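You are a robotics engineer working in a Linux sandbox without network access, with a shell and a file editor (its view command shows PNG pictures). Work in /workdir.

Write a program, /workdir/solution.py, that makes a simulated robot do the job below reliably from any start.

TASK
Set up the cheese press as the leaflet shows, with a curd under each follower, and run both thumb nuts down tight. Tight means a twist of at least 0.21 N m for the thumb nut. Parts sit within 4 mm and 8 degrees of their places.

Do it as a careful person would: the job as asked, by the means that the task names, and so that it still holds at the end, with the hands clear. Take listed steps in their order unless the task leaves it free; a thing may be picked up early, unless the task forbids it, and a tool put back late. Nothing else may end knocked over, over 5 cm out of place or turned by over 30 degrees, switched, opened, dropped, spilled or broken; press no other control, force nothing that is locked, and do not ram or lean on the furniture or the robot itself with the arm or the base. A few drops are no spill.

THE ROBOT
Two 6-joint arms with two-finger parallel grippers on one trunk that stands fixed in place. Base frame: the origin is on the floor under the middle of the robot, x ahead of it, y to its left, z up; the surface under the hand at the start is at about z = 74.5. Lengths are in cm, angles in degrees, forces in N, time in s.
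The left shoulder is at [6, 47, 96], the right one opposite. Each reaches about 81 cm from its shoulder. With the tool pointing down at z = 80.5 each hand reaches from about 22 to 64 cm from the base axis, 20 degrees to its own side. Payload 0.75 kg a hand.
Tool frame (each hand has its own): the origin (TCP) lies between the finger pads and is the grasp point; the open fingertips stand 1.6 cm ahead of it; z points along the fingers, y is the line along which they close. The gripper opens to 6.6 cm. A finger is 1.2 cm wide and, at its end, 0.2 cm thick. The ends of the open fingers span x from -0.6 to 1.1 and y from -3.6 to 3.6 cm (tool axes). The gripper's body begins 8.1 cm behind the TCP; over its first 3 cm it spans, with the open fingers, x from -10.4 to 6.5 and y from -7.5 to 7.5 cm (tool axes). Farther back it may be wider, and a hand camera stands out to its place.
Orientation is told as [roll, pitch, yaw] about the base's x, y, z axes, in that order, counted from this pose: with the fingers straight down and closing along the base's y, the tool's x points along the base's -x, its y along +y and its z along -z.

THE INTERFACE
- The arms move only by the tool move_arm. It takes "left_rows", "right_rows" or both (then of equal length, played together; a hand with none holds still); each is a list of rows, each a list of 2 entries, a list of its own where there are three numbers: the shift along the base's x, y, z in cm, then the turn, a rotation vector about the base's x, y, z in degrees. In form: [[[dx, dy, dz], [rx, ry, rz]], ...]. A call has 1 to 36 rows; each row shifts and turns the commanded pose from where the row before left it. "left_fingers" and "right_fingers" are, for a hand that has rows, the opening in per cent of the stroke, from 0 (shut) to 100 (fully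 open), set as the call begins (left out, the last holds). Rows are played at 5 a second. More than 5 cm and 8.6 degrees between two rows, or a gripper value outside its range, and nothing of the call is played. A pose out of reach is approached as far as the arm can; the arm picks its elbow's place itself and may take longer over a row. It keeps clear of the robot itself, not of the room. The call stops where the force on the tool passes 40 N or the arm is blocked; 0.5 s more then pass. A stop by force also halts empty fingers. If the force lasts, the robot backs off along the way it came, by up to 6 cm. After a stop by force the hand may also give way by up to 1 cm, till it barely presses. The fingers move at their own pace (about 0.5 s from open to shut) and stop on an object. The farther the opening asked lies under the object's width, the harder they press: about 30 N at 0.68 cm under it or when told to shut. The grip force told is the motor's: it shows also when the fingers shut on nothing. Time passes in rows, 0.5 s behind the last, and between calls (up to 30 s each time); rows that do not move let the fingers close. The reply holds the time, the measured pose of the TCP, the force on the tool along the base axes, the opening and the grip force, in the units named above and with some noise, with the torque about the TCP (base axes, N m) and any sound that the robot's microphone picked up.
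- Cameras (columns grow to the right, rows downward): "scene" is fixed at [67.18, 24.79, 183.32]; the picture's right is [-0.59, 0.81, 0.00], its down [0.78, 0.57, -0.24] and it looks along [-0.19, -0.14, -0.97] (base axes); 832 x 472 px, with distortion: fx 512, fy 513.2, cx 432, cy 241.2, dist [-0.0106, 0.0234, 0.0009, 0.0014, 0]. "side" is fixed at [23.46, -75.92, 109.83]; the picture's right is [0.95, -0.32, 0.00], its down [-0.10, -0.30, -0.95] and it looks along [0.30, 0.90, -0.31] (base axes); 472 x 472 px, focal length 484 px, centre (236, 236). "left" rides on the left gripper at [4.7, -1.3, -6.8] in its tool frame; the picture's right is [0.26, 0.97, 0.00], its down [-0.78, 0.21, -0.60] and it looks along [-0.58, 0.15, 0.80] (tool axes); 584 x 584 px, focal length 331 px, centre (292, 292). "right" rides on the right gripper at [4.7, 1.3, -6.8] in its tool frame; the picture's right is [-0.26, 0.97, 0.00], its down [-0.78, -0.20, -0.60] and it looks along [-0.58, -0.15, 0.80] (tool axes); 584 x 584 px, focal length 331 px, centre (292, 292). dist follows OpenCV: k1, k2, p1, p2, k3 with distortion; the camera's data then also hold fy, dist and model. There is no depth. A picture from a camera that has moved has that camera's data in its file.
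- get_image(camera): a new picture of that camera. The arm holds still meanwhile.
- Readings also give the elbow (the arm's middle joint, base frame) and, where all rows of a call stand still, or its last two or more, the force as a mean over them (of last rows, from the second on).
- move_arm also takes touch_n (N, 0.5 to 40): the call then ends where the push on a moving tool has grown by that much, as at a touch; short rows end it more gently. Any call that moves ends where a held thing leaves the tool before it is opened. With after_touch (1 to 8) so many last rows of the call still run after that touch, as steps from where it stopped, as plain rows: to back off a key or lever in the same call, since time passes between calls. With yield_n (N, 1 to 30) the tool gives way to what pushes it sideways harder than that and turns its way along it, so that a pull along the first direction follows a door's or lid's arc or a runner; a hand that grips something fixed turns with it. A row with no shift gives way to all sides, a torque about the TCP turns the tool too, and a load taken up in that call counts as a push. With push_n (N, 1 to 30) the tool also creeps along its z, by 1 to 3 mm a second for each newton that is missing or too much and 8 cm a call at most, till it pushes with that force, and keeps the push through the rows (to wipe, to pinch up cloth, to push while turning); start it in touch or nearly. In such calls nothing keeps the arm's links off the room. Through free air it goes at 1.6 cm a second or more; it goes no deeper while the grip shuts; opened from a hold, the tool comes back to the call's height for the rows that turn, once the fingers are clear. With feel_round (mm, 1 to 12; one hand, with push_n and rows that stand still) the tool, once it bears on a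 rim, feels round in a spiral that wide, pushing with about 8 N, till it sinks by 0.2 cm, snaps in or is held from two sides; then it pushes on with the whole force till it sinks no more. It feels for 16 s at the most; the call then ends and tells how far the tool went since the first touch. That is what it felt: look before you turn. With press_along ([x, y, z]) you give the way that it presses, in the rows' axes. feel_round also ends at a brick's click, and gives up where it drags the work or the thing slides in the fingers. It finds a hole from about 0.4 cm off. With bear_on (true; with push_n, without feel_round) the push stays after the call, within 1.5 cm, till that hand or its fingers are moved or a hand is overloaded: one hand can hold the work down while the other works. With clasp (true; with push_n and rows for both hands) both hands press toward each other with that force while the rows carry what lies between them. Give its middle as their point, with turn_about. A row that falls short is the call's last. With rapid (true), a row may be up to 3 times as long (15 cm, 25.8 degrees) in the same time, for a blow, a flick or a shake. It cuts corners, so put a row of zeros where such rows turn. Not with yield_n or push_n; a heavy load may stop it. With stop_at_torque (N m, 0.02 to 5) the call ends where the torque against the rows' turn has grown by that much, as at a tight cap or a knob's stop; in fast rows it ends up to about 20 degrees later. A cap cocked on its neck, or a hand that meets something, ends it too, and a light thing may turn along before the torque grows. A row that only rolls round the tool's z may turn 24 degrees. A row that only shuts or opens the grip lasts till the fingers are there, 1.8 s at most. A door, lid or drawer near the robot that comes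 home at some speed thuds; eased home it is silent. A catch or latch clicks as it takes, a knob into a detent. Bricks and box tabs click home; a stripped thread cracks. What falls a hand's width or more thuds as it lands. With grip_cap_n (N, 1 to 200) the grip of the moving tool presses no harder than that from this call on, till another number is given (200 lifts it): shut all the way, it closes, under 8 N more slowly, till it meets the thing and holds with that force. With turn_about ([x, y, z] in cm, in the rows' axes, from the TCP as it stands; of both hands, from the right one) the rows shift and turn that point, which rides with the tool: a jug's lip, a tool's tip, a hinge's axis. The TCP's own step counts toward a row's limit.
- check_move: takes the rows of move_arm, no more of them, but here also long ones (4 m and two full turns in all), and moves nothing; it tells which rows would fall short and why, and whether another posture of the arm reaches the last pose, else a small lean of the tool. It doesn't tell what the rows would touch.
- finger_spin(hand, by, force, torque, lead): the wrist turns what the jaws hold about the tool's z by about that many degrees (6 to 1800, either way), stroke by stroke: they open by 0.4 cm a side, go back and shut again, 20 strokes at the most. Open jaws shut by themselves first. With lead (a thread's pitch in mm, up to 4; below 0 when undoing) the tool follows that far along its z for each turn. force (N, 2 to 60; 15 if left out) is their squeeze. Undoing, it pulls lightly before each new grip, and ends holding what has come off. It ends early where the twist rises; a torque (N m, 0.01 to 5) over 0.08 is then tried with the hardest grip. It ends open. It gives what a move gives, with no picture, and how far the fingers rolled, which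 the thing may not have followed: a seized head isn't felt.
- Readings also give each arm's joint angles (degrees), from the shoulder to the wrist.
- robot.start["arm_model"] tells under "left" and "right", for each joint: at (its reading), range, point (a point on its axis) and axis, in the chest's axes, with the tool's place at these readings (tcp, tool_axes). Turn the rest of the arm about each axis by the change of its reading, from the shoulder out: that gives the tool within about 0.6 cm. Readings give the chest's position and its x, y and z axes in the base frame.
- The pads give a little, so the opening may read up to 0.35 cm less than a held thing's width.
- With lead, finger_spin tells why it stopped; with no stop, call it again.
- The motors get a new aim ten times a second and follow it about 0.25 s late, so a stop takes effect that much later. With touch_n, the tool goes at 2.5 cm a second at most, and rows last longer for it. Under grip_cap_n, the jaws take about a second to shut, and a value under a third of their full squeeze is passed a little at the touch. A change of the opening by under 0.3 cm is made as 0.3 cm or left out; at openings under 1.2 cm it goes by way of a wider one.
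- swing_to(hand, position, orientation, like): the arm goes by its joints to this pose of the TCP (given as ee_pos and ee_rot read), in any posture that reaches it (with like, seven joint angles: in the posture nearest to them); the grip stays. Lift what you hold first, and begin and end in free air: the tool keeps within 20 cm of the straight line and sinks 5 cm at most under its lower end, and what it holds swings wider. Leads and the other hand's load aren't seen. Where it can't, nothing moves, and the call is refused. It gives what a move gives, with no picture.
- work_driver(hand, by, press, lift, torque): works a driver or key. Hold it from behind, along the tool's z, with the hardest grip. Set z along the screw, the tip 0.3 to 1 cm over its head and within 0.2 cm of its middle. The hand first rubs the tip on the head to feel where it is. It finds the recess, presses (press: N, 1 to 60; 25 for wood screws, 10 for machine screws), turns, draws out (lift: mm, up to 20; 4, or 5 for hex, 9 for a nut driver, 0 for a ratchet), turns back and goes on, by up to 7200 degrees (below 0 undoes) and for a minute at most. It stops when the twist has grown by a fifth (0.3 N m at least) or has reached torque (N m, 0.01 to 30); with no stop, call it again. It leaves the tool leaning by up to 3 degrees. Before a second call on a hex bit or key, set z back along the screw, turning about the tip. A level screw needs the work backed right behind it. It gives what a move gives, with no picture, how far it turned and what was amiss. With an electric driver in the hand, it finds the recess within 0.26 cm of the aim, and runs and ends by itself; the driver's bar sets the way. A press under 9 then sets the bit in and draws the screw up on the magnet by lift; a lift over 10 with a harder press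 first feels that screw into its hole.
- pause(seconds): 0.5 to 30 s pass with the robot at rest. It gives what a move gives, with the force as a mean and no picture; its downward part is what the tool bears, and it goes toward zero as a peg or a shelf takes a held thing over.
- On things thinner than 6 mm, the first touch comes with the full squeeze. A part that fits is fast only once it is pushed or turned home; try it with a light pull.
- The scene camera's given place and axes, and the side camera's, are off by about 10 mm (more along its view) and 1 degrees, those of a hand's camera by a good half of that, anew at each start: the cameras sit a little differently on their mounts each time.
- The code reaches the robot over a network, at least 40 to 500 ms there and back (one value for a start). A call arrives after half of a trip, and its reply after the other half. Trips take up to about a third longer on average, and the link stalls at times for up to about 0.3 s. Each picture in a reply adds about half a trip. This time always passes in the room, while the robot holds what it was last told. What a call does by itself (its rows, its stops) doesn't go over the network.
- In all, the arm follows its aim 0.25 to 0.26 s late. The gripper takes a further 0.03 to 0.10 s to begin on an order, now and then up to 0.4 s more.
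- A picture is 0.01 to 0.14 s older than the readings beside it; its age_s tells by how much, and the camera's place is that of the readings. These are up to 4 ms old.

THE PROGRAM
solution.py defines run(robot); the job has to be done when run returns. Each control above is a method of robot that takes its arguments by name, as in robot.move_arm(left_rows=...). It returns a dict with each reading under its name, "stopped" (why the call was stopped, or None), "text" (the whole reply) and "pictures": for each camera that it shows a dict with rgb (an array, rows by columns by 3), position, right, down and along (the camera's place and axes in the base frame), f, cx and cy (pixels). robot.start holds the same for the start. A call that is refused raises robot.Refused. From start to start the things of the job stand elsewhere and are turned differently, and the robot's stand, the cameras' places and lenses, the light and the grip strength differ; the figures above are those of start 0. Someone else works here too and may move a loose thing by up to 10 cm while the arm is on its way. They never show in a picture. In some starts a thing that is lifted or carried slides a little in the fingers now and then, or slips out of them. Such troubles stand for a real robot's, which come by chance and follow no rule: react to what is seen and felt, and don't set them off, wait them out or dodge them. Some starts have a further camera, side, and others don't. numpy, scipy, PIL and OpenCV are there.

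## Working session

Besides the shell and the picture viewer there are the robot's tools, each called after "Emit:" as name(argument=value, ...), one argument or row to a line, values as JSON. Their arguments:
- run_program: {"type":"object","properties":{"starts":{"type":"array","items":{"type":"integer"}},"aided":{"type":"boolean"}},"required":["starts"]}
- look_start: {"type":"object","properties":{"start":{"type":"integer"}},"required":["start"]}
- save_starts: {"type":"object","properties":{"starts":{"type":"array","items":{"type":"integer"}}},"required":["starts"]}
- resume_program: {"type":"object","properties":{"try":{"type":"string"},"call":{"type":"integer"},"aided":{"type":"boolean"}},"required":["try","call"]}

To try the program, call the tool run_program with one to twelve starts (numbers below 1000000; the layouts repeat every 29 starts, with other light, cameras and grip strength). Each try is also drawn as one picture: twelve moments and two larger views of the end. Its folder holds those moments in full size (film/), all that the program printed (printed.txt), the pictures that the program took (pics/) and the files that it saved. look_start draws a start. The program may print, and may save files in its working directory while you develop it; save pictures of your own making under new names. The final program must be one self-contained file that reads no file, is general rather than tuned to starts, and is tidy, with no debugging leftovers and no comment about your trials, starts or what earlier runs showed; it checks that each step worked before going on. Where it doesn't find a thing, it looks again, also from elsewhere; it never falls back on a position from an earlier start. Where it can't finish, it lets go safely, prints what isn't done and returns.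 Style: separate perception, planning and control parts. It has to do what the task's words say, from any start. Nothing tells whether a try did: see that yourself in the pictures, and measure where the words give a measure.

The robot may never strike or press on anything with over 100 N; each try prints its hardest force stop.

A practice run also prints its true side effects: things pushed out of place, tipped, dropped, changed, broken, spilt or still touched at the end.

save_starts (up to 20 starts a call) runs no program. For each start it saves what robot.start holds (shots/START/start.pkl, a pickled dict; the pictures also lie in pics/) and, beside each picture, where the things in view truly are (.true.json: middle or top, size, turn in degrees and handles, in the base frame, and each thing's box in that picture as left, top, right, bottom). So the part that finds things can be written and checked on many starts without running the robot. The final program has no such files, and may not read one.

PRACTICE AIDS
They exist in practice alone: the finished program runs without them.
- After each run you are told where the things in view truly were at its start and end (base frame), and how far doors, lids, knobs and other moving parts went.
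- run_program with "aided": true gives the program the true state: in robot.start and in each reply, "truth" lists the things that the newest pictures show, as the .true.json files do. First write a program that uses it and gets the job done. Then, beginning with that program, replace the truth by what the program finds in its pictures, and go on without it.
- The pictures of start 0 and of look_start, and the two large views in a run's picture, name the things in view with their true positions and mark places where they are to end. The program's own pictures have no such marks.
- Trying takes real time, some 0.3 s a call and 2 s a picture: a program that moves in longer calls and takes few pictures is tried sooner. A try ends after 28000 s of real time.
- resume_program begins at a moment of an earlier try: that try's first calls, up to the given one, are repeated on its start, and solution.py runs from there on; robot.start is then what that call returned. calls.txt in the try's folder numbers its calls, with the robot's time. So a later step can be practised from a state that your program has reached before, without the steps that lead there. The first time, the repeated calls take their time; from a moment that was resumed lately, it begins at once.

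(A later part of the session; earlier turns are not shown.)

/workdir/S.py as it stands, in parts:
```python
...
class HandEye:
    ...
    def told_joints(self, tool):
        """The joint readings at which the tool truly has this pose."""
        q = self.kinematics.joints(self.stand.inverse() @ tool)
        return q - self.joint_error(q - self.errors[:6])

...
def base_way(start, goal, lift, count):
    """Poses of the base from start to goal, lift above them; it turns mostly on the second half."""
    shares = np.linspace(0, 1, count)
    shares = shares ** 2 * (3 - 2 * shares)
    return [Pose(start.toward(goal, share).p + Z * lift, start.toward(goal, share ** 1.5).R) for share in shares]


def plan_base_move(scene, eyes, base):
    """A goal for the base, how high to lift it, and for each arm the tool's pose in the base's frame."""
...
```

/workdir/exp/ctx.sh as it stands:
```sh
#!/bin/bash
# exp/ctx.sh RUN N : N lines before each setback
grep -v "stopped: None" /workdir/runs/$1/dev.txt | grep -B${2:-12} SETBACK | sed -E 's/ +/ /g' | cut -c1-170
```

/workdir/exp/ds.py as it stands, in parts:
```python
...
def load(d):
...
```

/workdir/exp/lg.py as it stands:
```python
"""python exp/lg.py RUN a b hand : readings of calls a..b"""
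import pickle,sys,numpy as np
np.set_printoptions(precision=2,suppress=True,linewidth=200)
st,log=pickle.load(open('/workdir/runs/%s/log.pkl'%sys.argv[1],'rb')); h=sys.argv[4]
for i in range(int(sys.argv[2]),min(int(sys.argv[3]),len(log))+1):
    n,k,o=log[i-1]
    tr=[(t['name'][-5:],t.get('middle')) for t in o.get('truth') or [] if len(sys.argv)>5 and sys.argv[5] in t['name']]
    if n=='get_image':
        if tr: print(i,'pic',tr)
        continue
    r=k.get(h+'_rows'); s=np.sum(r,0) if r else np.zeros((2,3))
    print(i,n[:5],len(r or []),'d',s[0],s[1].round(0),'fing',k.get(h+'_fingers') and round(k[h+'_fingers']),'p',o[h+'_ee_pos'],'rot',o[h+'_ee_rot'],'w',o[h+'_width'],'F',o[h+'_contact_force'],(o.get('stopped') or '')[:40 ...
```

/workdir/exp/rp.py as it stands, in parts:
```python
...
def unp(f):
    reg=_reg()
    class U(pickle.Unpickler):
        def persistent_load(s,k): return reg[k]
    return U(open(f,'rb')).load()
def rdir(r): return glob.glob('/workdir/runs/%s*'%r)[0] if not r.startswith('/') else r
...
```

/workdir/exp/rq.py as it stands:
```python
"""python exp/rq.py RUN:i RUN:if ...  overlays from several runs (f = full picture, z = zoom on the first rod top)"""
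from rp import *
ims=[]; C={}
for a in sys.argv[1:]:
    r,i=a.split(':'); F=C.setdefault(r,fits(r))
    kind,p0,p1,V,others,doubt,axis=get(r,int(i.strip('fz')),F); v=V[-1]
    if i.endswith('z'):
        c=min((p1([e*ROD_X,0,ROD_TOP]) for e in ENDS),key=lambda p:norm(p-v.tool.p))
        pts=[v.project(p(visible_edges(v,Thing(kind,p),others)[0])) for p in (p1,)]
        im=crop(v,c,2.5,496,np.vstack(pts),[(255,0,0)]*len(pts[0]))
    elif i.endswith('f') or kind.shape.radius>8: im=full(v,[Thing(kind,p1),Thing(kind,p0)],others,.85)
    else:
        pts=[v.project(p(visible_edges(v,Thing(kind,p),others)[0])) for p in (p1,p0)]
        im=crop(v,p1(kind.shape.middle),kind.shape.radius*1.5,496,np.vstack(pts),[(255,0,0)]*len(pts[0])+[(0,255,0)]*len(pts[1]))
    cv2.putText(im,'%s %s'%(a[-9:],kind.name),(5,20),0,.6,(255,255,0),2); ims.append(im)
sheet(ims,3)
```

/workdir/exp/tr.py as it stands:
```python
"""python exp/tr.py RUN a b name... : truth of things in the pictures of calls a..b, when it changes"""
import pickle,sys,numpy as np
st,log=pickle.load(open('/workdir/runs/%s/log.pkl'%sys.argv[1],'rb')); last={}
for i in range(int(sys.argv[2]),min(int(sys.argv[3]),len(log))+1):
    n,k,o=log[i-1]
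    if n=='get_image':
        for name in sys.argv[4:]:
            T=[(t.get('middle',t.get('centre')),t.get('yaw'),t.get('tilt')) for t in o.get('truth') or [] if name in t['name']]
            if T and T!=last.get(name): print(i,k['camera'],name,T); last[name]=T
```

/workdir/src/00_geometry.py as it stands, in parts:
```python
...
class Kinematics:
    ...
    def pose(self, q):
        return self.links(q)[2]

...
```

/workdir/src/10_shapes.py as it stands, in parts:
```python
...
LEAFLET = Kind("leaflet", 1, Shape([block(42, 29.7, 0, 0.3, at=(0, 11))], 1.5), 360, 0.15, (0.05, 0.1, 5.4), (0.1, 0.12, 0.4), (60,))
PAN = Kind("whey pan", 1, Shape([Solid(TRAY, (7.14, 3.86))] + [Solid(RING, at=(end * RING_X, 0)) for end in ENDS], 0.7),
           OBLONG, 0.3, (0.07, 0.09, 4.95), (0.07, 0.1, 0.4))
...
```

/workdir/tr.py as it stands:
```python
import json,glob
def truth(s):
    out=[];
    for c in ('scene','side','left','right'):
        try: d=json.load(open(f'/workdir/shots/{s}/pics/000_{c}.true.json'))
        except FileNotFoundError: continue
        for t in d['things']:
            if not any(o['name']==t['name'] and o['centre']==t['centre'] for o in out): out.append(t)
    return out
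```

View /workdir/runs/028_start5/film.png

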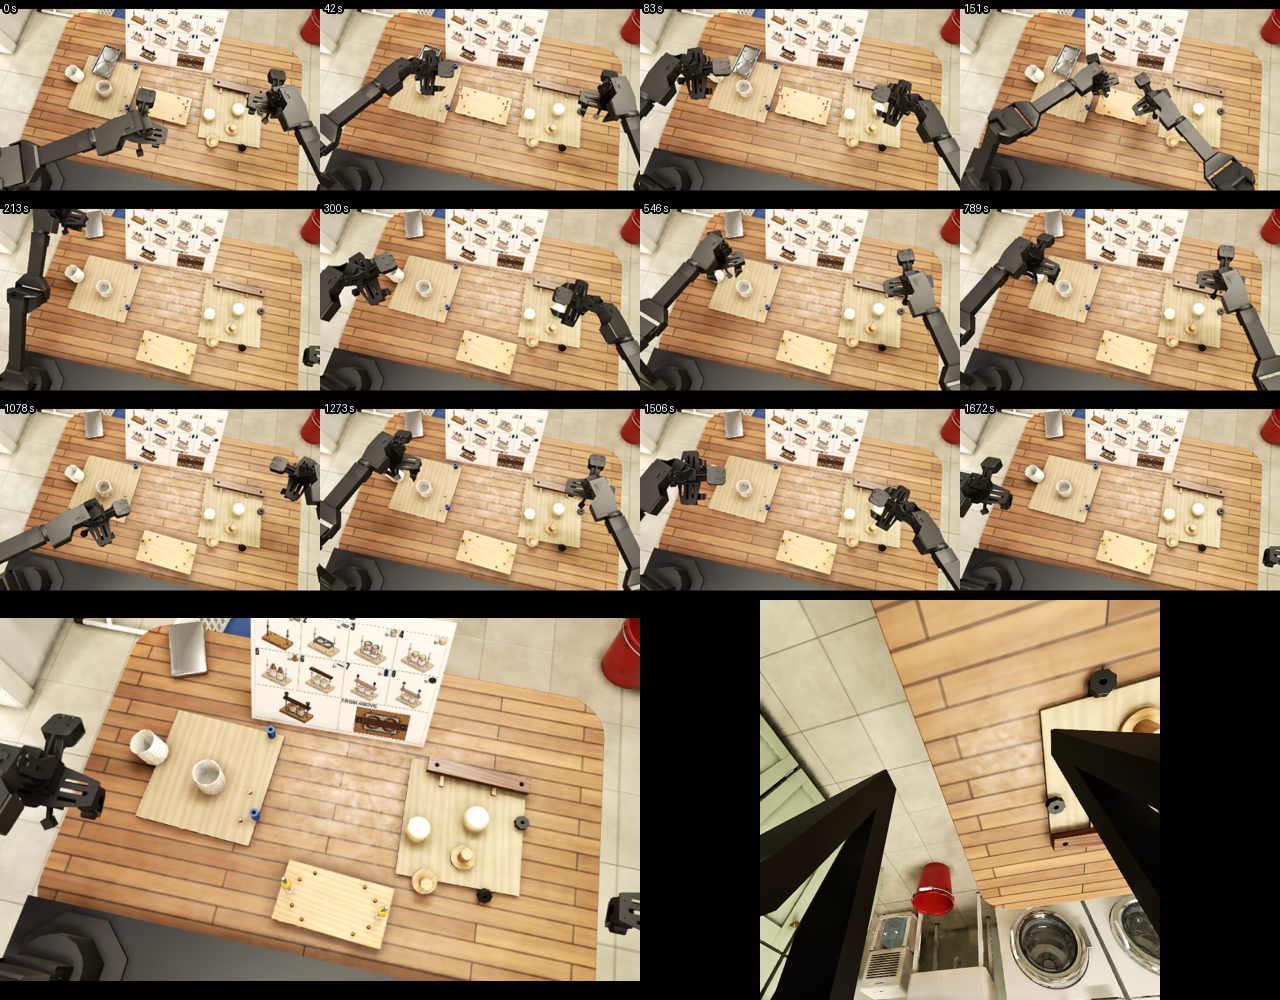

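```bash
cd /workdir && export OMP_NUM_THREADS=1; for d in runs/028_start* runs/027_start*; do echo "== ${d##*/}: $(grep -A9 -m1 'REACH.*whey pan' $d/dev.txt | grep -E 'REACH|width' | sed -E 's/ +/ /g; s/\[[0-9]+ [0-9]+s\] REACH//; s/whey pan//' | tr '\n' ' ')"; grep -E "whey pan  ?n1" $d/dev.txt | sed -n '2,4p' | sed -E 's/ +/ /g; s/fit#[0-9]+ whey pan n1//; s/ at .*\]//' | tr '\n' '|'; echo; python exp/tr.py ${d##*/} 60 130 pan | head -3 | sed 's/pan//' | tr '\n' ' '; echo; done 2>&1 | cut -c1-260; sed -n '/^PAN\|^def pan\|whey pan/,+8p' src/10_shapes.py | head -40
```

```text
== 028_start10:  left  lean 0 roll 0 p [0.3 4.36 2.25] cost 1.0 tool tilt 0  width [(0.27, 24.1)] 
  sup 0.64 moved [-0.08 0.06 -0.26] turned [1.2 1.3 0.3] tilt 4.2|  sup 0.65 moved [-0. -0.01 -0.05] turned [-0.1 -0.2 -0.1] tilt 0.1|  sup 0.65 moved [-0. -0.01 -0.01] turned [ 0. 0. -0.1] tilt 0.6|
66 left  [([65.9, 46.0, 76.3], 40.0, 0)] 80 left  [([65.9, 46.2, 78.4], 40.0, 3)] 83 left  [([30.3, 4.7, 81.3], -83.0, 1)] 
== 028_start11:  left  lean 0 roll 0 p [0.3 4.36 2.1 ] cost 0.1 tool tilt 0  width [(0.24, 33.5)] 
  sup 0.63 moved [-0.04 -0.01 0.06] turned [-0.3 0.5 0.1] tilt 0.4|  sup 0.69 moved [ 0. -0. -0.03] turned [ 0.3 -0.2 0.1] tilt 0.4|  sup 0.68 moved [ 0. -0. -0.02] turned [ 0.2 -0.2 0.1] tilt 0.6|
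67 left  [([60.2, 31.1, 76.3], -179.0, 0)] 80 left  [([60.2, 31.1, 78.4], -179.0, 0)] 83 left  [([29.9, 1.7, 81.5], 84.0, 1)] 
== 028_start12:  left  lean 5 roll 5 p [-0.3 4.47 2.25] cost 0.8 tool tilt 5  width [(0.26, 20.6)] 
  sup 0.52 moved [ 0.01 -0.17 0.08] turned [ 0.5 -0.4 -0.5] tilt 0.6|  sup 0.76 moved [ 0. -0.02 0.28] turned [-0.7 -3.3 0. ] tilt 3.4|  sup 0.78 moved [0.01 0. 0.02] turned [-0.1 -0.4 0.1] tilt 0.6|
67 left  [([61.0, 34.0, 76.3], -90.0, 0)] 80 left  [([61.0, 33.9, 78.8], -90.0, 4)] 83 left  [([29.8, 0.1, 81.8], -88.0, 4)] 
== 028_start13:  left  lean 11 roll 5 p [-0.1 4.46 2.13] cost 1.6 tool tilt 9  width [(0.24, 32.3)] 
  sup 0.44 moved [-0.03 0.03 0.03] turned [-0.2 -0.4 0.4] tilt 9.4|  sup 0.42 moved [-0.04 0.07 -0.19] turned [-0.2 1.2 0.2] tilt 1.8|  sup 0.45 moved [-0.04 -0. 0. ] turned [-0.4 -0.1 0.3] tilt 0.3|
67 left  [([67.9, 39.5, 76.2], -80.0, 9)] 82 left  [([67.8, 39.5, 78.5], -80.0, 5)] 85 left  [([29.4, -0.2, 80.7], -87.0, 2)] 
== 028_start14:  left  lean 0 roll 0 p [-0.3 4.36 2.1 ] cost 0.2 tool tilt 0  width [(0.26, 23.8)] 
  sup 0.65 moved [ 0.02 0.16 -0.11] turned [-0.3 0.4 0.7] tilt 0.6|  sup 0.71 moved [ 0. 0. -0.02] turned [-0.3 0.1 0.1] tilt 0.3|  sup 0.68 moved [ 0. -0. -0.] turned [-0.2 0. -0. ] tilt 0.1|
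69 left  [([61.3, 40.2, 76.3], 72.0, 0)] 82 left  [([61.4, 40.2, 78.2], 72.0, 1)] 85 left  [([32.6, 3.2, 81.6], 61.0, 0)] 
== 028_start15:  left  lean 11 roll 5 p [-0.1 4.46 2.13] cost 0.9 tool tilt 11  width [(0.26, 32.9)] 
  sup 0.41 moved [-0. -0.07 -0.03] turned [-0.1 -0.5 0.5] tilt 1.1|  sup 0.42 moved [-0.01 -0.01 0. ] turned [ 0.2 -0.1 -0.2] tilt 0.4|  sup 0.48 moved [-0.03 -0.14 0.01] turned [-0.2 0. -0.3] tilt 0.1|
67 left  [([59.6, 24.2, 76.3], -3.0, 0)] 81 left  [([59.8, 24.0, 78.8], -2.0, 4)] 84 left  [([29.6, -5.0, 81.9], -93.0, 4)] 
== 028_start2:  left  lean 0 roll 0 p [-0.3 4.36 2.1 ] cost 0.3 tool tilt 0  width [(0.25, 27.0)] 
  sup 0.68 moved [-0.05 0.15 -0.07] turned [-0.4 0.4 0.8] tilt 0.5|  sup 0.74 moved [-0.01 0. -0.01] turned [-0.1 0.1 -0.1] tilt 0.4|  sup 0.71 moved [-0.01 -0. 0. ] turned [-0.1 0. -0.1] tilt 0.2|
75 left  [([60.0, 40.4, 76.3], -95.0, 0)] 
== 028_start5:  left  lean 11 roll -5 p [0.1 4.46 2.13] cost 0.6 tool tilt 11  width [(0.24, 31.5)] 
  sup 0.40 moved [ 0.09 -0.01 0.1 ] turned [-0.5 -0.2 0.1] tilt 1.6|
66 left  [([65.3, 37.9, 76.3], 172.0, 0)] 80 left  [([65.1, 38.0, 78.5], 172.0, 5)] 
== 028_start6:  left  lean 14 roll -10 p [-0.1 4.15 2.12] cost 1.7 tool tilt 14  width [(0.36, 25.1)] 
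  sup 0.42 moved [-0.04 0.04 -0.07] turned [-0.4 0.4 0.3] tilt 0.7|  sup 0.74 moved [ 0.06 -0.25 -0.02] turned [-0.3 -0.1 -0.1] tilt 0.3|  sup 0.67 moved [ 0. -0. -0.02] turned [-0.1 0.1 -0. ] tilt 0.3|
67 left  [([61.3, 24.5, 76.3], -88.0, 0)] 86 left  [([61.3, 24.5, 77.4], -88.0, 11)] 92 left  [([52.3, 45.3, 75.3], -1.0, 0)] 
== 028_start7:  left  lean 11 roll 5 p [-0.07 4.48 2.28] cost 3.6 tool tilt 11  width [(0.28, 24.9)] 
  sup 0.42 moved [ 0.03 -0.06 0.11] turned [ 0.2 -0.5 -0.3] tilt 1.1|  sup 0.73 moved [-0.1 0.1 0.44] turned [ 0.5 -3.3 0. ] tilt 3.5|  sup 0.77 moved [-0. 0. 0.] turned [-0. -0.1 0. ] tilt 0.4|
67 left  [([66.5, 18.8, 76.3], -83.0, 0)] 83 left  [([66.7, 18.8, 78.8], -83.0, 5)] 85 left  [([29.6, 0.1, 81.9], -90.0, 4)] 
== 028_start8:  left  lean 11 roll -5 p [0.1 4.46 2.13] cost 0.5 tool tilt 11  width [(0.24, 32.9)] 
  sup 0.38 moved [-0.06 0.03 -0.03] turned [ 0.1 0.2 -0.2] tilt 0.7|  sup 0.37 moved [0. 0.01 0.01] turned [-0.1 0.1 -0.1] tilt 0.4|  sup 0.38 moved [0.01 0.02 0.01] turned [ 0.3 -0.1 0. ] tilt 0.4|
73 left  [([65.4, 40.1, 76.3], -11.0, 0)] 86 left  [([65.4, 40.3, 78.4], -11.0, 5)] 89 left  [([28.9, 1.9, 82.2], -95.0, 5)] 
== 028_start9:  left  lean 21 roll -5 p [-0.16 4.48 2.27] cost 2.1 tool tilt 21  width [(0.26, 22.2)] 
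  sup 0.29 moved [-0.06 0.02 -0.03] turned [ 0.1 0.1 -0.2] tilt 0.1|  sup 0.16 moved [0. 0. 0.] turned [0. 0. 0.] tilt 1.3 FAILED|  sup 0.77 moved [ 0.12 0. -0.08] turned [ 0.3 -0.7 -0.1] tilt 0.7|
77 left  [([70.3, 41.4, 76.3], 10.0, 0)] 
== 027_start1:  left  lean 11 roll 5 p [-0.1 4.46 2.13] cost 0.9 tool tilt 11  width [(0.26, 31.1)] 
  sup 0.38 moved [0.05 0.03 0.04] turned [ 0.1 -0.1 -0.3] tilt 1.1|  sup 0.43 moved [-0.01 0.02 -0. ] turned [-0.1 0. 0.1] tilt 0.6|  sup 0.44 moved [0. 0. 0.01] turned [-0.1 -0. 0.1] tilt 0.5|
66 left  [([64.5, 42.9, 76.3], 1.0, 0)] 80 left  [([64.5, 43.0, 78.6], 1.0, 5)] 83 left  [([29.9, 3.3, 82.7], -86.0, 5)] 
== 027_start2:  left  lean 0 roll 0 p [-0.3 4.36 2.1 ] cost 0.3 tool tilt 0 
  sup 0.65 moved [-0.08 0.16 -0.06] turned [-0.5 0.4 1.1] tilt 0.6|  sup 0.77 moved [-0.01 0. -0.01] turned [-0.1 0.1 -0.1] tilt 0.4|  sup 0.70 moved [-0. -0. 0.] turned [-0. -0. -0.1] tilt 0.2|
76 left  [([60.0, 40.4, 76.3], -95.0, 0)] 
== 027_start3:  left  lean 5 roll -5 p [0.3 4.46 2.1 ] cost 0.9 tool tilt 5  width [(0.27, 33.2)] 
  sup 0.64 moved [-0.1 0.11 0.46] turned [-1.6 1.9 0.8] tilt 2.9|  sup 0.81 moved [ 0.14 -0.1 -0.14] turned [-0.4 -0.1 -1.5] tilt 0.4|  sup 0.77 moved [-0.02 -0.04 0.05] turned [-0. 0.2 -0.1] tilt 0.4|
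67 left  [([64.2, 38.6, 76.3], -168.0, 0)] 81 left  [([64.1, 38.7, 78.4], -168.0, 5)] 88 left  [([45.8, 14.4, 75.3], 179.0, 0)] 
== 027_start4:  left  lean 14 roll -10 p [0.5 4.55 2.01] cost 2.5 tool tilt 8 
  sup 0.39 moved [-0.04 0.1 0. ] turned [ 0.4 0.2 -0.2] tilt 9.5|  sup 0.49 moved [ 0.02 -0.08 -0.02] turned [-0.3 -0.4 0.5] tilt 0.4|  sup 0.53 moved [0. 0.02 0. ] turned [ 0.2 -0.1 0.1] tilt 0.4|
74 left  [([68.3, 37.4, 76.2], 104.0, 8)] 
== 027_start5:  left  lean 11 roll -5 p [0.1 4.46 2.13] cost 0.6 tool tilt 11  width [(0.24, 32.2)] 
  sup 0.37 moved [0.06 0.03 0.04] turned [-0.3 -0.4 0. ] tilt 1.0|  sup 0.37 moved [-0.01 -0.01 0. ] turned [-0.2 0.2 -0. ] tilt 0.7|  sup 0.37 moved [ 0. -0. -0.01] turned [-0.1 0.2 -0. ] tilt 0.5|
61 left  [([65.3, 37.9, 76.3], 172.0, 0)] 
== 027_start6:  left  lean 14 roll -10 p [-0.1 4.15 2.12] cost 1.6 tool tilt 14  width [(0.4, 25.8)] 
  sup 0.76 moved [-0.03 -0. 0.11] turned [-0.1 -0.4 0. ] tilt 0.4|  sup 0.48 moved [-0.03 0.13 -0.08] turned [0.1 0.2 0.3] tilt 0.6|  sup 0.58 moved [ 0.58 -0.16 0.05] turned [-0.2 0.1 -1.1] tilt 0.2|
70 left  [([61.3, 24.5, 76.3], -88.0, 0)] 97 left  [([61.2, 24.5, 76.3], -89.0, 0)] 
PAN_FLOOR, MOLD_FLOOR = 0.34, 0.46
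ROD = [(0, DECK), (0.68, DECK), (0.68, DECK + 0.7), (0.38, DECK + 0.7), (0.38, COLLAR_LOW), (1.0, COLLAR_LOW),
       (1.0, COLLAR_TOP), (0.38, COLLAR_TOP), (0.38, ROD_TOP - 0.1), (0.29, ROD_TOP), (0, ROD_TOP)]
PEG = [(0, DECK), (0.375, DECK), (0.375, DECK + 0.62), (0.15, DECK + 0.92), (0, DECK + 0.92)]
PEG_PLACES = [(a * x, b * y) for x, y in ((8.29, 2.8), (5.5, 4.99)) for a in ENDS for b in ENDS]
RING = [(3.47, PAN_FLOOR), (3.47, 1.2), (3.34, 1.2), (3.16, 1.0), (3.16, PAN_FLOOR)]
TRAY = [(0, 0), (0.4, 0), (0.56, 0.2), (0.56, 1.63), (0.4, 1.63), (0.4, PAN_FLOOR), (0, PAN_FLOOR)]
ROUND, OBLONG = 0, 180

PAN = Kind("whey pan", 1, Shape([Solid(TRAY, (7.14, 3.86))] + [Solid(RING, at=(end * RING_X, 0)) for end in ENDS], 0.7),
           OBLONG, 0.3, (0.07, 0.09, 4.95), (0.07, 0.1, 0.4))
MOLD = Kind("mold", 2, Shape([Solid([(0, 0), (2.8, 0), (3.1, 0.32), (3.1, 6), (2.79, 6), (2.8, MOLD_FLOOR), (0, MOLD_FLOOR)])], 0.45),
            ROUND, 3.0, (0.14, 0.21, 4.6), (0.08, 0.11, 0.45), (0, 14, 90))
CURD = Kind("curd", 2, Shape([Solid([(0, 0), (2.34, 0), (2.61, 0.52), (2.64, 2), (2.61, 3.48), (2.34, 4), (0, 4)])], 0.3),
            ROUND, 2.0, (0.04, 0.17, 5.4), (0.07, 0.15, 0.25), (0, 18, 90), reversible=True)
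SQUEEZED_CURD = Kind("curd", 2, Squashed(CURD.shape, (1, 0.88, 1)), ROUND, reversible=True)
FOLLOWER = Kind("follower", 2, Shape([Solid([(0, 0), (2.6, 0), (2.75, 0.15), (2.75, 0.88), (2.66, 1.0), (1.3, 1.0), (1.3, 4.33),
                                             (1.15, 4.5), (0, 4.5)])], 0.35),
```

```bash
cd /workdir && export OMP_NUM_THREADS=1; python exp/lg.py 028_start9 251 253 left; python exp/rq.py 028_start9:50 028_start9:51 028_start9:172 028_start9:173 028_start9:173f 028_start9:26; python exp/tr.py 028_start9 590 612 nut;  python exp/tr.py 028_start9 236 256 mold; grep -B3 -A1 "fit#171" runs/028_start9/dev.txt | sed -E 's/ +/ /g' | cut -c1-150; python - <<'E'
import sys; sys.path.insert(0,'exp')
from rp import *
P=unp(rdir('028_start9')+'/plays.pkl')
for p in P:
    if p[-1] in (63,64): print(p[0],p[3].round(0)); print(np.array(p[4])[::3,5].round(0)); print(p[6].round(0))
E
grep -n "def allows" -A6 src/00_geometry.py; sed -n '/^FOLLOWER/,/^KINDS/p' src/10_shapes.py
```

```text
251 move_ 8 d [ 0.04 -0.05 -1.64] [ 1. -1.  0.] fing None p [56.45, 40.21, 81.36] rot [1.9, -3.1, 62.9] w 2.14 F [-6.3, 1.6, -1.3] 
252 move_ 1 d [0 0 0] [0 0 0] fing 0.0 p [56.47, 40.22, 81.38] rot [1.8, -3.2, 62.9] w 0.0 F [-3.7, 1.0, -0.4] 
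253 move_ 1 d [0 0 0] [0 0 0] fing 12 p [56.49, 40.23, 81.4] rot [1.8, -3.2, 62.9] w 0.8 F [-3.8, 0.4, 0.2] 
594 right nut [([42.0, 10.2, 75.3], -60.0, 0), ([29.3, -9.7, 92.4], -176.0, 0)]
608 left nut [([42.2, 9.9, 77.8], -53.0, 0), ([29.3, -9.7, 92.4], -176.0, 0)]
241 left mold [([53.7, 41.3, 78.5], 56.0, 0), ([55.3, 32.1, 78.5], -89.0, 0)]
246 left mold [([61.5, 41.6, 78.5], 56.0, 0), ([55.3, 32.1, 78.5], -89.0, 0)]
checkpoint 594 time 1290.7 cpu 185
[595 1299s] REACH left thumb nut lean 0 roll 0 p [0. 0. 2.] cost 0.2 tool tilt 0
 play [597 1305s] left rows 17 free True at [42.24 9.52 83.88] off [ 0.08 -0.39 0.43] F [1.7, -1.1, 1.1]
 fit#171 thumb nut n1 sup 0.64 moved [ 0.01 0.04 -0.01] turned [-0.2 -0.1 2.4] tilt 0.4 at [42.17 9.93 75.25]
 fit#172 thumb nut n2 sup 0.60 moved [-0. -0.01 -0.03] turned [-0.3 0.1 1.4] tilt 0.7 at [42.16 9.92 75.22]
158:    def allows(self, q):
159-        return bool(np.all(q >= self.LOW) and np.all(q <= self.HIGH))
160-
161-    def facing(self, p, tilt=0.0, roll=0.0, lean=0.0):
162-        """A tool pose at p: down, tilted away from the shoulder, leaned sideways, rolled."""
163-        R = rotation(Z * azimuth(p - self.shoulder)) @ rotation(Y * (180 - tilt))
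164-        return Pose(p, R @ rotation(X * lean) @ rotation(Z * roll))
FOLLOWER = Kind("follower", 2, Shape([Solid([(0, 0), (2.6, 0), (2.75, 0.15), (2.75, 0.88), (2.66, 1.0), (1.3, 1.0), (1.3, 4.33),
                                             (1.15, 4.5), (0, 4.5)])], 0.35),
                ROUND, 0.8, (0.38, 0.62, 4.6), (0.14, 0.2, 0.45), (0, 17, 112))
BAR = Kind("bar", 1, Shape([block(23.4, 3.38, 0, 1.6)], 0.6, marks=[bore(0.48, (end * ROD_X, 0)) for end in ENDS]),
           OBLONG, 0.8, (0.48, 0.43, 4.4), (0.22, 0.25, 0.4), reversible=True)
SPRING = Kind("spring", 2, Shape([Solid([(0.92, 1.5), (0.92, 2.7), (0.98, 3), (0.44, 3), (0.44, 0), (0.98, 0), (0.92, 0.3), (0.92, 1.5)])], 0.15),
              ROUND, 1.5, (-0.25, -0.41, 4.25), (0.15, 0.17, 0.45), (0, 90), reversible=True)
NUT = Kind("thumb nut", 2, Shape([Solid([(0, 0.56), (1.59, 0.56), (1.59, 1.6), (0, 1.6)], lobes=8, lobe_depth=0.096),
                                  Solid([(0, 0), (0.8, 0), (0.8, 0.9), (0, 0.9)])], 0.2, marks=[bore(0.44)]),
           45, 0.8, (0.13, 0.11, 3.75), (0.1, 0.11, 0.45), (0, 20, 45, 180))
KINDS = (BASE, BOARD, LEAFLET, PAN, MOLD, CURD, FOLLOWER, BAR, SPRING, NUT)
```

View /workdir/v/a.png

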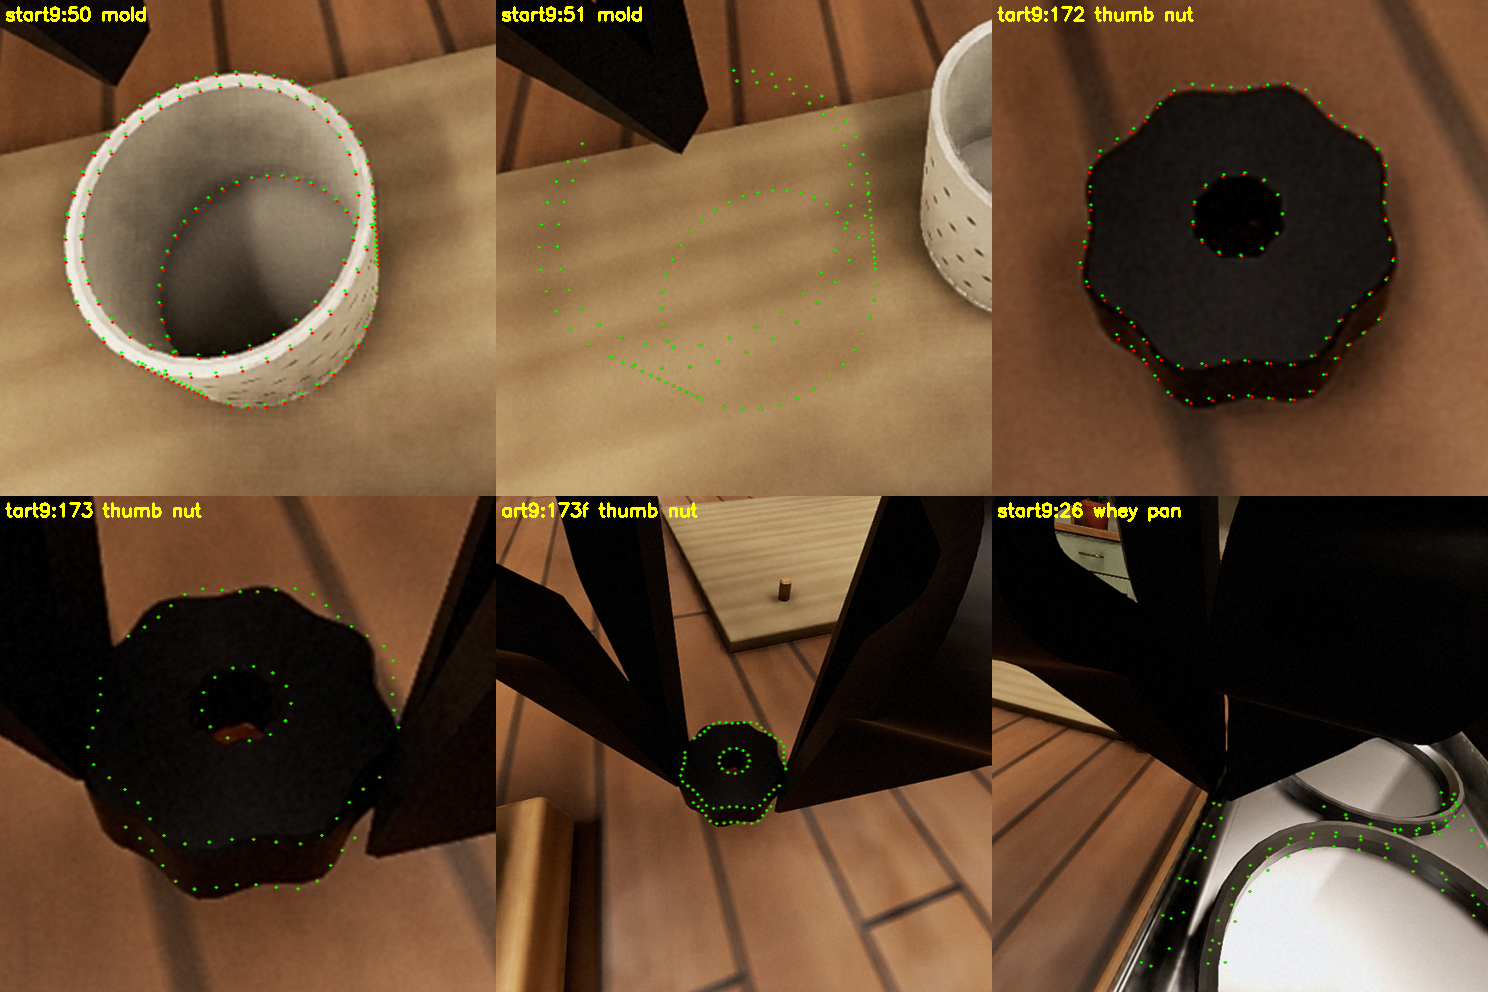

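```bash
cd /workdir && export OMP_NUM_THREADS=1; grep -n "LOW\b\|HIGH" src/00_geometry.py | head -3; python - <<'E'
import sys; sys.path.insert(0,'exp')
from rp import *
np.set_printoptions(precision=1,suppress=True,linewidth=200)
job=unp(rdir('028_start9')+'/ck_41.pkl'); w=job.worker; base=w.seats[0].part
goal,lift,holds=plan_base_move(w.scene,job.rig.eyes,base)
print(base.pose.p,base.pose.yaw,goal.p,goal.yaw,lift)
for e,h in zip(job.rig.eyes,holds):
    print(np.array([e.told_joints(p@h) for p in base_way(base.pose,goal,lift,9)]).T)
st,log=pickle.load(open(rdir('028_start9')+'/log.pkl','rb'))
print(log[62][2]['text'][:900])
E
for s in 15 7 11 13 14; do echo "=== $s"; exp/ctx.sh 028_start$s 3 | grep -v "errors\| yaw \|identify" | grep -B3 SETBACK | grep -v "^--" | head -20| cut -c1-140; done
```

```text
123:    LOW = vec(-170, -60, 23, -160, 15, -168)
124:    HIGH = vec(170, 68, 150, 160, 120, 168)
159:        return bool(np.all(q >= self.LOW) and np.all(q <= self.HIGH))
[53.9  8.8 74.4] 1.7439893396151973 [30.   0.  74.4] 81.7439893396152 2.5
[[ -35.2  -36.2  -38.7  -43.   -48.8  -55.5  -61.9  -66.4  -68. ]
 [  60.2   56.8   50.    43.1   37.5   34.    33.    33.6   34. ]
 [  29.8   36.6   49.6   62.6   73.    79.2   80.9   80.    79.2]
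 [   7.2    8.3   12.9   21.8   31.7   36.4   35.2   31.6   29.7]
 [  61.    57.8   52.4   49.6   52.7   61.7   72.5   80.8   83.9]
 [ -10.8  -13.   -22.2  -40.7  -65.7  -90.  -110.1 -124.1 -129.5]]
[[  60.1   60.6   61.4   61.4   59.5   55.4   50.6   47.4   46.4]
 [  54.3   50.9   42.7   33.    24.    17.7   15.2   15.4   15.9]
 [  41.7   48.2   63.6   81.4   97.1  107.6  111.5  111.2  110.4]
 [ -15.9  -16.4  -16.2  -12.2    1.3   23.5   36.2   38.7   38.6]
 [  56.9   53.8   45.9   35.9   27.8   27.5   35.1   43.1   46.4]
 [-146.3 -145.4 -147.  -156.7  178.6  140.3  110.3   94.5   89.4]]
time: 157.9
left_ee_pos: [50.13, 9.79, 88.43]
left_ee_rot: [1.4, -31.8, 2.5]
left_contact_force: [14.4, -8.3, -6.3]
left_moment: [-0.21, -0.08, -0.25]
left_width: 1.72
left_finger_force: 21.8
left_joint angles: [48.6, 37.3, 0.0, 73.9, -32.0, 53.3, 67.4]
left_elbow: [21.17, 29.79, 116.29]
right_ee_pos: [33.12, -0.02, 87.87]
right_ee_rot: [0.2, 30.7, -122.1]
right_contact_force: [3.5, 9.9, -6.0]
right_moment: [-0.23, 0.06, 0.08]
right_width: 1.67
right_finger_force: 21.8
right_joint angles: [60.6, 25.6, 0.0, 95.3, -3.2, 28.4, -174.9]
right_elbow: [15.0, -31.01, 120.52]
right hand out of reach, approached as far as the arm can: row 17 (row 17: joint 6 at its end (1 is at the shoulder); short by 1.2 cm and 4.0 degrees)
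left joints allow a turn about the tool's z of: [240.0, -100.0]
right joints allow a turn about the tool's z of: [350.0, 0.0]
chest position: [0.01, -0.0, 96.0]
chest axes: [[
=== 15
 fit#107 spring n1 sup 0.58 moved [-0.97 0.59 -1.98] turned [35.8 25.3 0. ] tilt 43.8 at [28.38 5.21 87.37]
 PUT off [ 1.38 1.66 -1.57] tilt 43.8
checkpoint 334 time 645.4 cpu 106
[334 645s] SETBACK no arm can bring a spring to its place
[376 747s] REACH left spring lean 15 roll 0 p [0.59 0. 2.73] cost 1.5 tool tilt 15
 play [379 757s] left rows 32 free True at [19.7 -3.15 83.62] off [ 0.48 -0.24 -0.17] F [0.0, 1.4, -1.2]
 fit#113 spring n1 sup 0.06 moved [0. 0. 0.] turned [0. 0. 0.] tilt 0.0 at [21.62 -3.11 75.8 ] FAILED
[380 757s] SETBACK the spring is not where it was
checkpoint 423 time 840.0 cpu 139
[423 840s] SETBACK no arm can bring a spring to its place
checkpoint 465 time 933.8 cpu 150
[465 934s] SETBACK no arm can bring a spring to its place
checkpoint 509 time 1024.1 cpu 160
[509 1024s] SETBACK no arm can bring a spring to its place
=== 7
 play [269 527s] right rows 1 free False at [ 67.95 -34.21 77.94] off [-0.1 -0.04 -0.28] F [20.2, 2.8, -2.8]
 play [270 528s] right rows 1 free False at [ 68.31 -34.17 79.05] off [0.28 0.03 0.83] F [0.9, -0.2, 0.3]
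 play [271 530s] right rows 1 free False at [ 68.24 -34.15 78.92] off [0.15 0.05 0.7 ] F [-21.2, -3.6, 1.6]
[271 530s] SETBACK the fingers do not get round the bar
[613 1231s] TIGHTEN
[614 1238s] REACH right thumb nut lean 0 roll 0 p [0. 0. 1.2] cost 0.1 tool tilt 0
 fit#166 thumb nut n1 sup 0.73 moved [ 0. -0.1 -0.07] turned [-2.3 -1.6 21.9] tilt 2.7 at [27.82 -9.32 91.68]
[617 1246s] SETBACK the thumb nut has been moved
=== 11
[175 386s] REACH right curd lean 10 roll 0 p [0.12 0. 4.14] cost 0.1 tool tilt 10
 fit#45 curd n1 sup 0.56 moved [-0.05 0. 0.01] turned [ 0.1 -0.3 -0. ] tilt 0.3 at [ 50.26 -14.75 77.68]
 fit#46 curd n2 sup 0.30 moved [0. 0. 0.] turned [0. 0. 0.] tilt 0.3 at [ 50.26 -14.75 77.68] FAILED
[181 400s] SETBACK the curd is not where it was
 roll -270.0 open 4.4 -> j6 -124.9 twist -0.02 w 4.35 F [3.9, 7.9, 0.7]
 roll 270.0 open 0.0 -> j6 143.8 twist 0.09 w 2.92 F [3.3, 7.0, -0.8]
 fit#149 thumb nut n1 sup 0.05 moved [0. 0. 0.] turned [0. 0. 0.] tilt 0.9 at [28.11 -8.48 92.11] FAILED
[485 1039s] SETBACK the thumb nut is not between the fingers
=== 13
 play [125 281s] left rows 4 free False at [25.59 -0.45 79.56] off [ 0.21 -0.35 0.86] F [-1.7, 4.8, 0.7]
 play [126 283s] left rows 4 free False at [25.59 -0.46 79.52] off [ 0.17 -0.44 1.33] F [-2.7, 6.0, 6.6]
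 play [127 285s] left rows 4 free False at [25.6 -0.49 79.51] off [ 0.25 -0.65 1.92] F [-5.5, 9.9, 11.7]
[128 288s] SETBACK the whey pan does not go into its place
checkpoint 468 time 993.8 cpu 133
[469 1003s] REACH right thumb nut lean 0 roll 0 p [0. 0. 2.] cost 0.0 tool tilt 0
 fit#145 thumb nut n1 sup 0.00 moved [0. 0. 0.] turned [0. 0. 0.] tilt 0.2 at [ 52.54 -32.38 76.29] FAILED
[472 1008s] SETBACK the thumb nut is not where it was
 roll -270.0 open 4.4 -> j6 -123.5 twist 0.01 w 4.40 F [-2.5, -4.4, -2.6]
 roll 270.0 open 0.0 -> j6 145.3 twist 0.07 w 2.92 F [0.6, 1.1, -0.3]
 fit#179 thumb nut n1 sup 0.14 moved [0. 0. 0.] turned [0. 0. 0.] tilt 1.1 at [30.32 -9.9 91.9 ] FAILED
[626 1354s] SETBACK the thumb nut is not between the fingers
=== 14
 play [357 705s] right rows 8 free False at [25.86 13.93 79.87] off [0.08 0.05 3.42] F [-0.7, -0.4, 1.9]
 !call 358 move_arm t 706.9 stopped: {'right hand out of reach, approached as far as the arm can': "row 6 (row 6: the arm would meet the rob
 play [358 707s] right rows 8 free False at [25.75 13.43 79.57] off [-0.04 -0.45 3.12] F [-1.2, -6.1, 3.7]
[361 712s] SETBACK the right arm has not got where it was sent
[613 1219s] TIGHTEN
[614 1224s] REACH left thumb nut lean 0 roll 0 p [0. 0. 1.2] cost 0.1 tool tilt 0
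 fit#160 thumb nut n1 sup 0.76 moved [-0. -0.14 0.05] turned [-1.2 2.4 12.9] tilt 2.7 at [36.4 11.83 91.72]
[617 1229s] SETBACK the thumb nut has been moved
 fit#172 thumb nut n6 sup 0.53 moved [ 0.2 -0.35 0.03] turned [0.4 0.3 0.1] tilt 1.4 at [27.82 -5.54 91.63]
 fit#173 thumb nut n6 sup 0.72 moved [ 0.01 -0.01 -0.02] turned [ 0.6 -0.1 -0.2] tilt 2.1 at [36.4 11.83 91.72]
 fit#174 spring n6 sup 0.44 moved [0. 0. 0.] turned [0. 0. 0.] tilt 0.0 at [27.83 -5.52 89.14] FAILED
[740 1497s] SETBACK a spring is not to be seen
 fit#186 spring n6 sup 0.21 moved [0. 0. 0.] turned [0. 0. 0.] tilt 0.0 at [27.79 -5.54 89.14] FAILED
 fit#187 thumb nut n6 sup 0.55 moved [-0.16 0.36 -0.59] turned [ 1.3 0.4 -6.3] tilt 1.4 at [27.64 -5.18 91.62]
[864 1783s] SETBACK a spring is not to be seen
```

```bash
cd /workdir && export OMP_NUM_THREADS=1; grep -v "stopped: None" runs/028_start14/dev.txt | grep -B14 -m1 "has not got" | sed -E 's/ +/ /g' | cut -c1-260; grep -m1 "^  base" runs/028_start14/dev.txt; grep "fit#.* base" runs/028_start14/dev.txt | sed -n 12p; echo; grep -v "stopped: None" runs/028_start15/dev.txt | grep -B16 -m1 "no arm can" | sed -E 's/ +/ /g' | cut -c1-160; python exp/tr.py 028_start15 310 345 spring; grep -h "out of reach" runs/02[78]*/dev.txt | sed -E 's/.*\(row [0-9]+: //; s/;.*//' | sort | uniq -c
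```

```text
checkpoint 342 time 661.8 cpu 110
[343 675s] REACH right thumb nut lean 30 roll 0 p [-0.36 -0.27 1.88] cost 0.4 tool tilt 17
 fit#108 thumb nut n1 sup 0.55 moved [ 0. 0.05 -0.02] turned [-0.3 0.1 0.3] tilt 44.7 at [ 43.69 -27.95 75.72]
 fit#109 thumb nut n2 sup 0.53 moved [-0.01 -0. -0.01] turned [-0.2 0.2 0.3] tilt 44.5 at [ 43.69 -27.95 75.71]
 settle right: 0 calls, miss 0.05 -> 0.05 off [ 0. 0.02 -0.07] rot [ 0.1 0. -0. ]
 play [351 689s] right rows 5 free False at [ 43.78 -28.37 76.55] off [-0.01 0.03 -0.19] F [2.1, 0.8, -1.5]
 width [(3.09, 24.2)]
 fit#110 thumb nut n1 sup 0.23 moved [0.21 0.02 0.1 ] turned [ 2.2 -0.1 0. ] tilt 46.4 at [ 43.8 -28.05 77.99]
[354 692s] PUT thumb nut lean 32 roll 0 p [-0.21 -0.13 1.66] to [26. 14. 74.5] RELAY cost 2.0
 !call 356 move_arm t 704.3 stopped: {'right hand out of reach, approached as far as the arm can': "row 10 (row 10: the arm would meet the robot's body; short by 0.6 cm and 0.0 degrees)"}
 !call 357 move_arm t 705.1 stopped: {'right hand out of reach, approached as far as the arm can': "row 1 (row 1: the arm would meet the robot's body; short by 1.1 cm and 1.0 degrees)"}
 play [357 705s] right rows 8 free False at [25.86 13.93 79.87] off [0.08 0.05 3.42] F [-0.7, -0.4, 1.9]
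 !call 358 move_arm t 706.9 stopped: {'right hand out of reach, approached as far as the arm can': "row 6 (row 6: the arm would meet the robot's body; short by 0.5 cm and 0.0 degrees)"}
 play [358 707s] right rows 8 free False at [25.75 13.43 79.57] off [-0.04 -0.45 3.12] F [-1.2, -6.1, 3.7]
[361 712s] SETBACK the right arm has not got where it was sent
  base           [43.89 14.6  83.24] yaw 162 tilt 0 sup 0.64
    fit#22 base      n1 sup 0.61 moved [0.01 0.02 0.02] turned [0.  0.1 0. ] tilt 0.1 at [32.46  2.86 83.09]

 width [(1.76, 19.9)]
 fit#101 spring n1 sup 0.59 moved [-0.09 0.11 -0.07] turned [ 0.8 0.5 -0.1] tilt 0.6 at [35.74 9.55 78.26]
[315 612s] PUT spring lean 16 roll 1 p [0.13 0.07 2.76] to [29.76 4.56 87.82] cost 0.5
 fit#102 spring n1 sup 0.59 moved [0.03 0.03 0.02] turned [-0.3 0.2 0. ] tilt 0.4 at [29.7 4.43 96.45]
 fit#103 base n1 sup 0.71 moved [-0.19 0.07 0.02] turned [ 0.1 -0.1 1.2] tilt 0.1 at [29.06 -5.07 83.27]
 fit#104 spring n1 sup 0.57 moved [0.01 0.01 0.02] turned [-0.2 0. 0. ] tilt 0.4 at [29.42 4.42 94.52]
 fit#105 base n2 sup 0.71 moved [-0.01 -0.01 -0. ] turned [0. 0. 0.] tilt 0.1 at [29.05 -5.07 83.26]
 settle left: 6 calls, miss 0.12 -> 0.14 off [ 0.08 -0.12 0.05] rot [-0.2 0.2 0.8]
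 play [327 634s] left rows 4 free False at [29.34 4.25 94.71] off [ 0.06 -0.11 1.42] F [0.1, 2.3, 11.5]
 play [328 636s] left rows 4 free False at [29.33 4.17 94.65] off [ 0.06 -0.15 1.86] F [-2.5, 5.0, 12.5]
 play [329 638s] left rows 4 free False at [29.27 4.05 93.78] off [ 0.02 -0.21 1.6 ] F [-3.4, 7.0, 9.1]
 play [330 641s] left rows 7 free False at [29. 4.24 90.42] off [-0.23 -0.2 -0.05] F [0.4, -3.7, 1.2]
 fit#106 base n1 sup 0.74 moved [0.03 0.01 0.01] turned [ 0. -0. -0.1] tilt 0.0 at [29.08 -5.06 83.27]
 fit#107 spring n1 sup 0.58 moved [-0.97 0.59 -1.98] turned [35.8 25.3 0. ] tilt 43.8 at [28.38 5.21 87.37]
 PUT off [ 1.38 1.66 -1.57] tilt 43.8
checkpoint 334 time 645.4 cpu 106
[334 645s] SETBACK no arm can bring a spring to its place
315 left spring [([29.1, -14.5, 89.4], -39.0, 0), ([36.0, 9.9, 78.3], 114.0, 0)]
317 left spring [([29.1, -14.5, 89.4], -39.0, 0), ([30.0, 4.7, 96.5], 49.0, 1)]
319 left spring [([29.1, -14.5, 89.4], -39.0, 0), ([29.7, 4.7, 94.6], 51.0, 0)]
334 left spring [([29.0, -14.5, 89.4], -39.0, 0), ([20.9, -3.6, 75.4], -60.0, 90)]
      1 joint 6 at its end (1 is at the shoulder)
      2 the arm would meet the other arm
      3 the arm would meet the robot's body
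```

```bash
cd /workdir && export OMP_NUM_THREADS=1; grep -v "stopped: None" runs/028_start13/dev.txt | grep -B62 -m1 "does not go" | sed -E 's/ +/ /g' | cut -c1-140 | head -26; python exp/tr.py 028_start13 80 130 pan base
```

```text
[41 82s] REACH left base lean 15 roll 0 p [ 9.67 -0.1 11.55] cost 0.0 tool tilt 15
 fit#0 base n1 sup 0.70 moved [ 0.01 -0.01 -0.02] turned [ 0. -0. 0.1] tilt 0.0 at [45.1 6.94 83.2 ]
 fit#1 base n2 sup 0.69 moved [-0. -0. -0.] turned [ 0. -0. 0.] tilt 0.1 at [45.09 6.94 83.2 ]
 settle left: 0 calls, miss 0.12 -> 0.12 off [-0.13 0.02 -0.07] rot [0. 0.1 0.1]
 play [49 127s] left rows 5 free False at [53.2 12.11 85.96] off [-0.04 -0.05 0.05] F [1.1, -1.0, -0.6]
[49 127s] REACH right base lean 15 roll 0 p [-9.62 0.08 11.55] cost 0.0 tool tilt 15
 play [51 132s] right rows 13 free True at [36.59 -0.22 92.16] off [-0.05 -0.14 -0.54] F [-1.7, -3.1, -1.2]
 fit#2 base n1 sup 0.64 moved [ 0.01 -0. -0.02] turned [-0. -0. -0.1] tilt 0.0 at [45.11 6.93 83.18]
 fit#3 base n2 sup 0.62 moved [ 0.01 0.01 -0.02] turned [-0. -0. -0.] tilt 0.0 at [45.12 6.94 83.16]
 settle right: 0 calls, miss 0.15 -> 0.15 off [-0.14 -0. -0.28] rot [-0. 0.1 0.1]
 play [57 142s] right rows 4 free False at [37.12 1.84 86.18] off [0.1 0.1 0.32] F [-0.7, -2.8, -0.5]
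 play [58 144s] right rows 1 free False at [37.06 1.73 86.05] off [ 0.02 -0. 0.13] F [1.3, 1.4, 0.3]
 width [(1.68, 32.9), (1.72, 33.1)]
 play [60 148s] left rows 9 free True at [53.16 12.18 88.07] off [-0.15 0.06 -0.47] F [7.0, -4.7, -3.5]
 play [60 148s] right rows 9 free True at [36.97 1.79 88.09] off [-0.09 -0.04 -0.47] F [1.0, 4.4, -5.7]
 play [63 160s] left rows 8 free False at [29.56 9.49 86. ] off [ 0.08 -0.07 0.46] F [1.0, -4.5, 7.7]
 play [63 160s] right rows 8 free False at [30.53 -9.66 86.04] off [ 0.21 -0.01 0.49] F [0.9, -0.9, 6.9]
 fit#4 base n1 sup 0.71 moved [ 0.01 -0.11 -0.02] turned [0. 0. 0.7] tilt 0.0 at [29.9 -0.24 83.14]
 fit#5 base n1 sup 0.68 moved [0.01 0.11 0.06] turned [-0.2 -0.1 -0. ] tilt 0.2 at [29.91 -0.13 83.21]
checkpoint 68 time 165.9 cpu 61
[69 174s] REACH left whey pan lean 11 roll 5 p [-0.1 4.46 2.13] cost 1.6 tool tilt 9
 fit#6 whey pan n1 sup 0.79 moved [-0.07 0.01 0.03] turned [ 0.3 1.3 -0. ] tilt 9.7 at [68.12 39.58 76.19]
 fit#7 whey pan n2 sup 0.78 moved [-0. 0. -0.01] turned [ 0. -0. -0.] tilt 9.7 at [68.12 39.58 76.18]
 play [76 188s] left rows 3 free True at [64.31 39.02 80.35] off [0.19 0.09 0.56] F [-17.0, 1.6, 0.3]
 settle left: 1 calls, miss 0.21 -> 0.08 off [0.1 0.02 0.17] rot [-0.2 0.3 -0.2]
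 play [78 192s] left rows 5 free False at [64.18 38.77 78.59] off [0.15 0.1 0.43] F [-17.7, 1.2, 0.2]
82 left pan [([67.8, 39.5, 78.5], -80.0, 5)]
82 left base [([29.6, -0.2, 83.3], 94.0, 0)]
85 left pan [([29.4, -0.2, 80.7], -87.0, 2)]
87 left pan [([29.5, -0.2, 78.6], -87.0, 3)]
94 left pan [([29.6, -0.5, 81.3], -87.0, 4)]
96 left pan [([29.6, -0.3, 79.1], -89.0, 4)]
103 left pan [([29.8, -0.5, 81.6], -89.0, 5)]
105 left pan [([29.7, -0.4, 79.3], -89.0, 4)]
117 left pan [([29.7, -0.7, 81.7], -89.0, 5)]
119 left pan [([29.4, -0.3, 79.3], -89.0, 4)]
```

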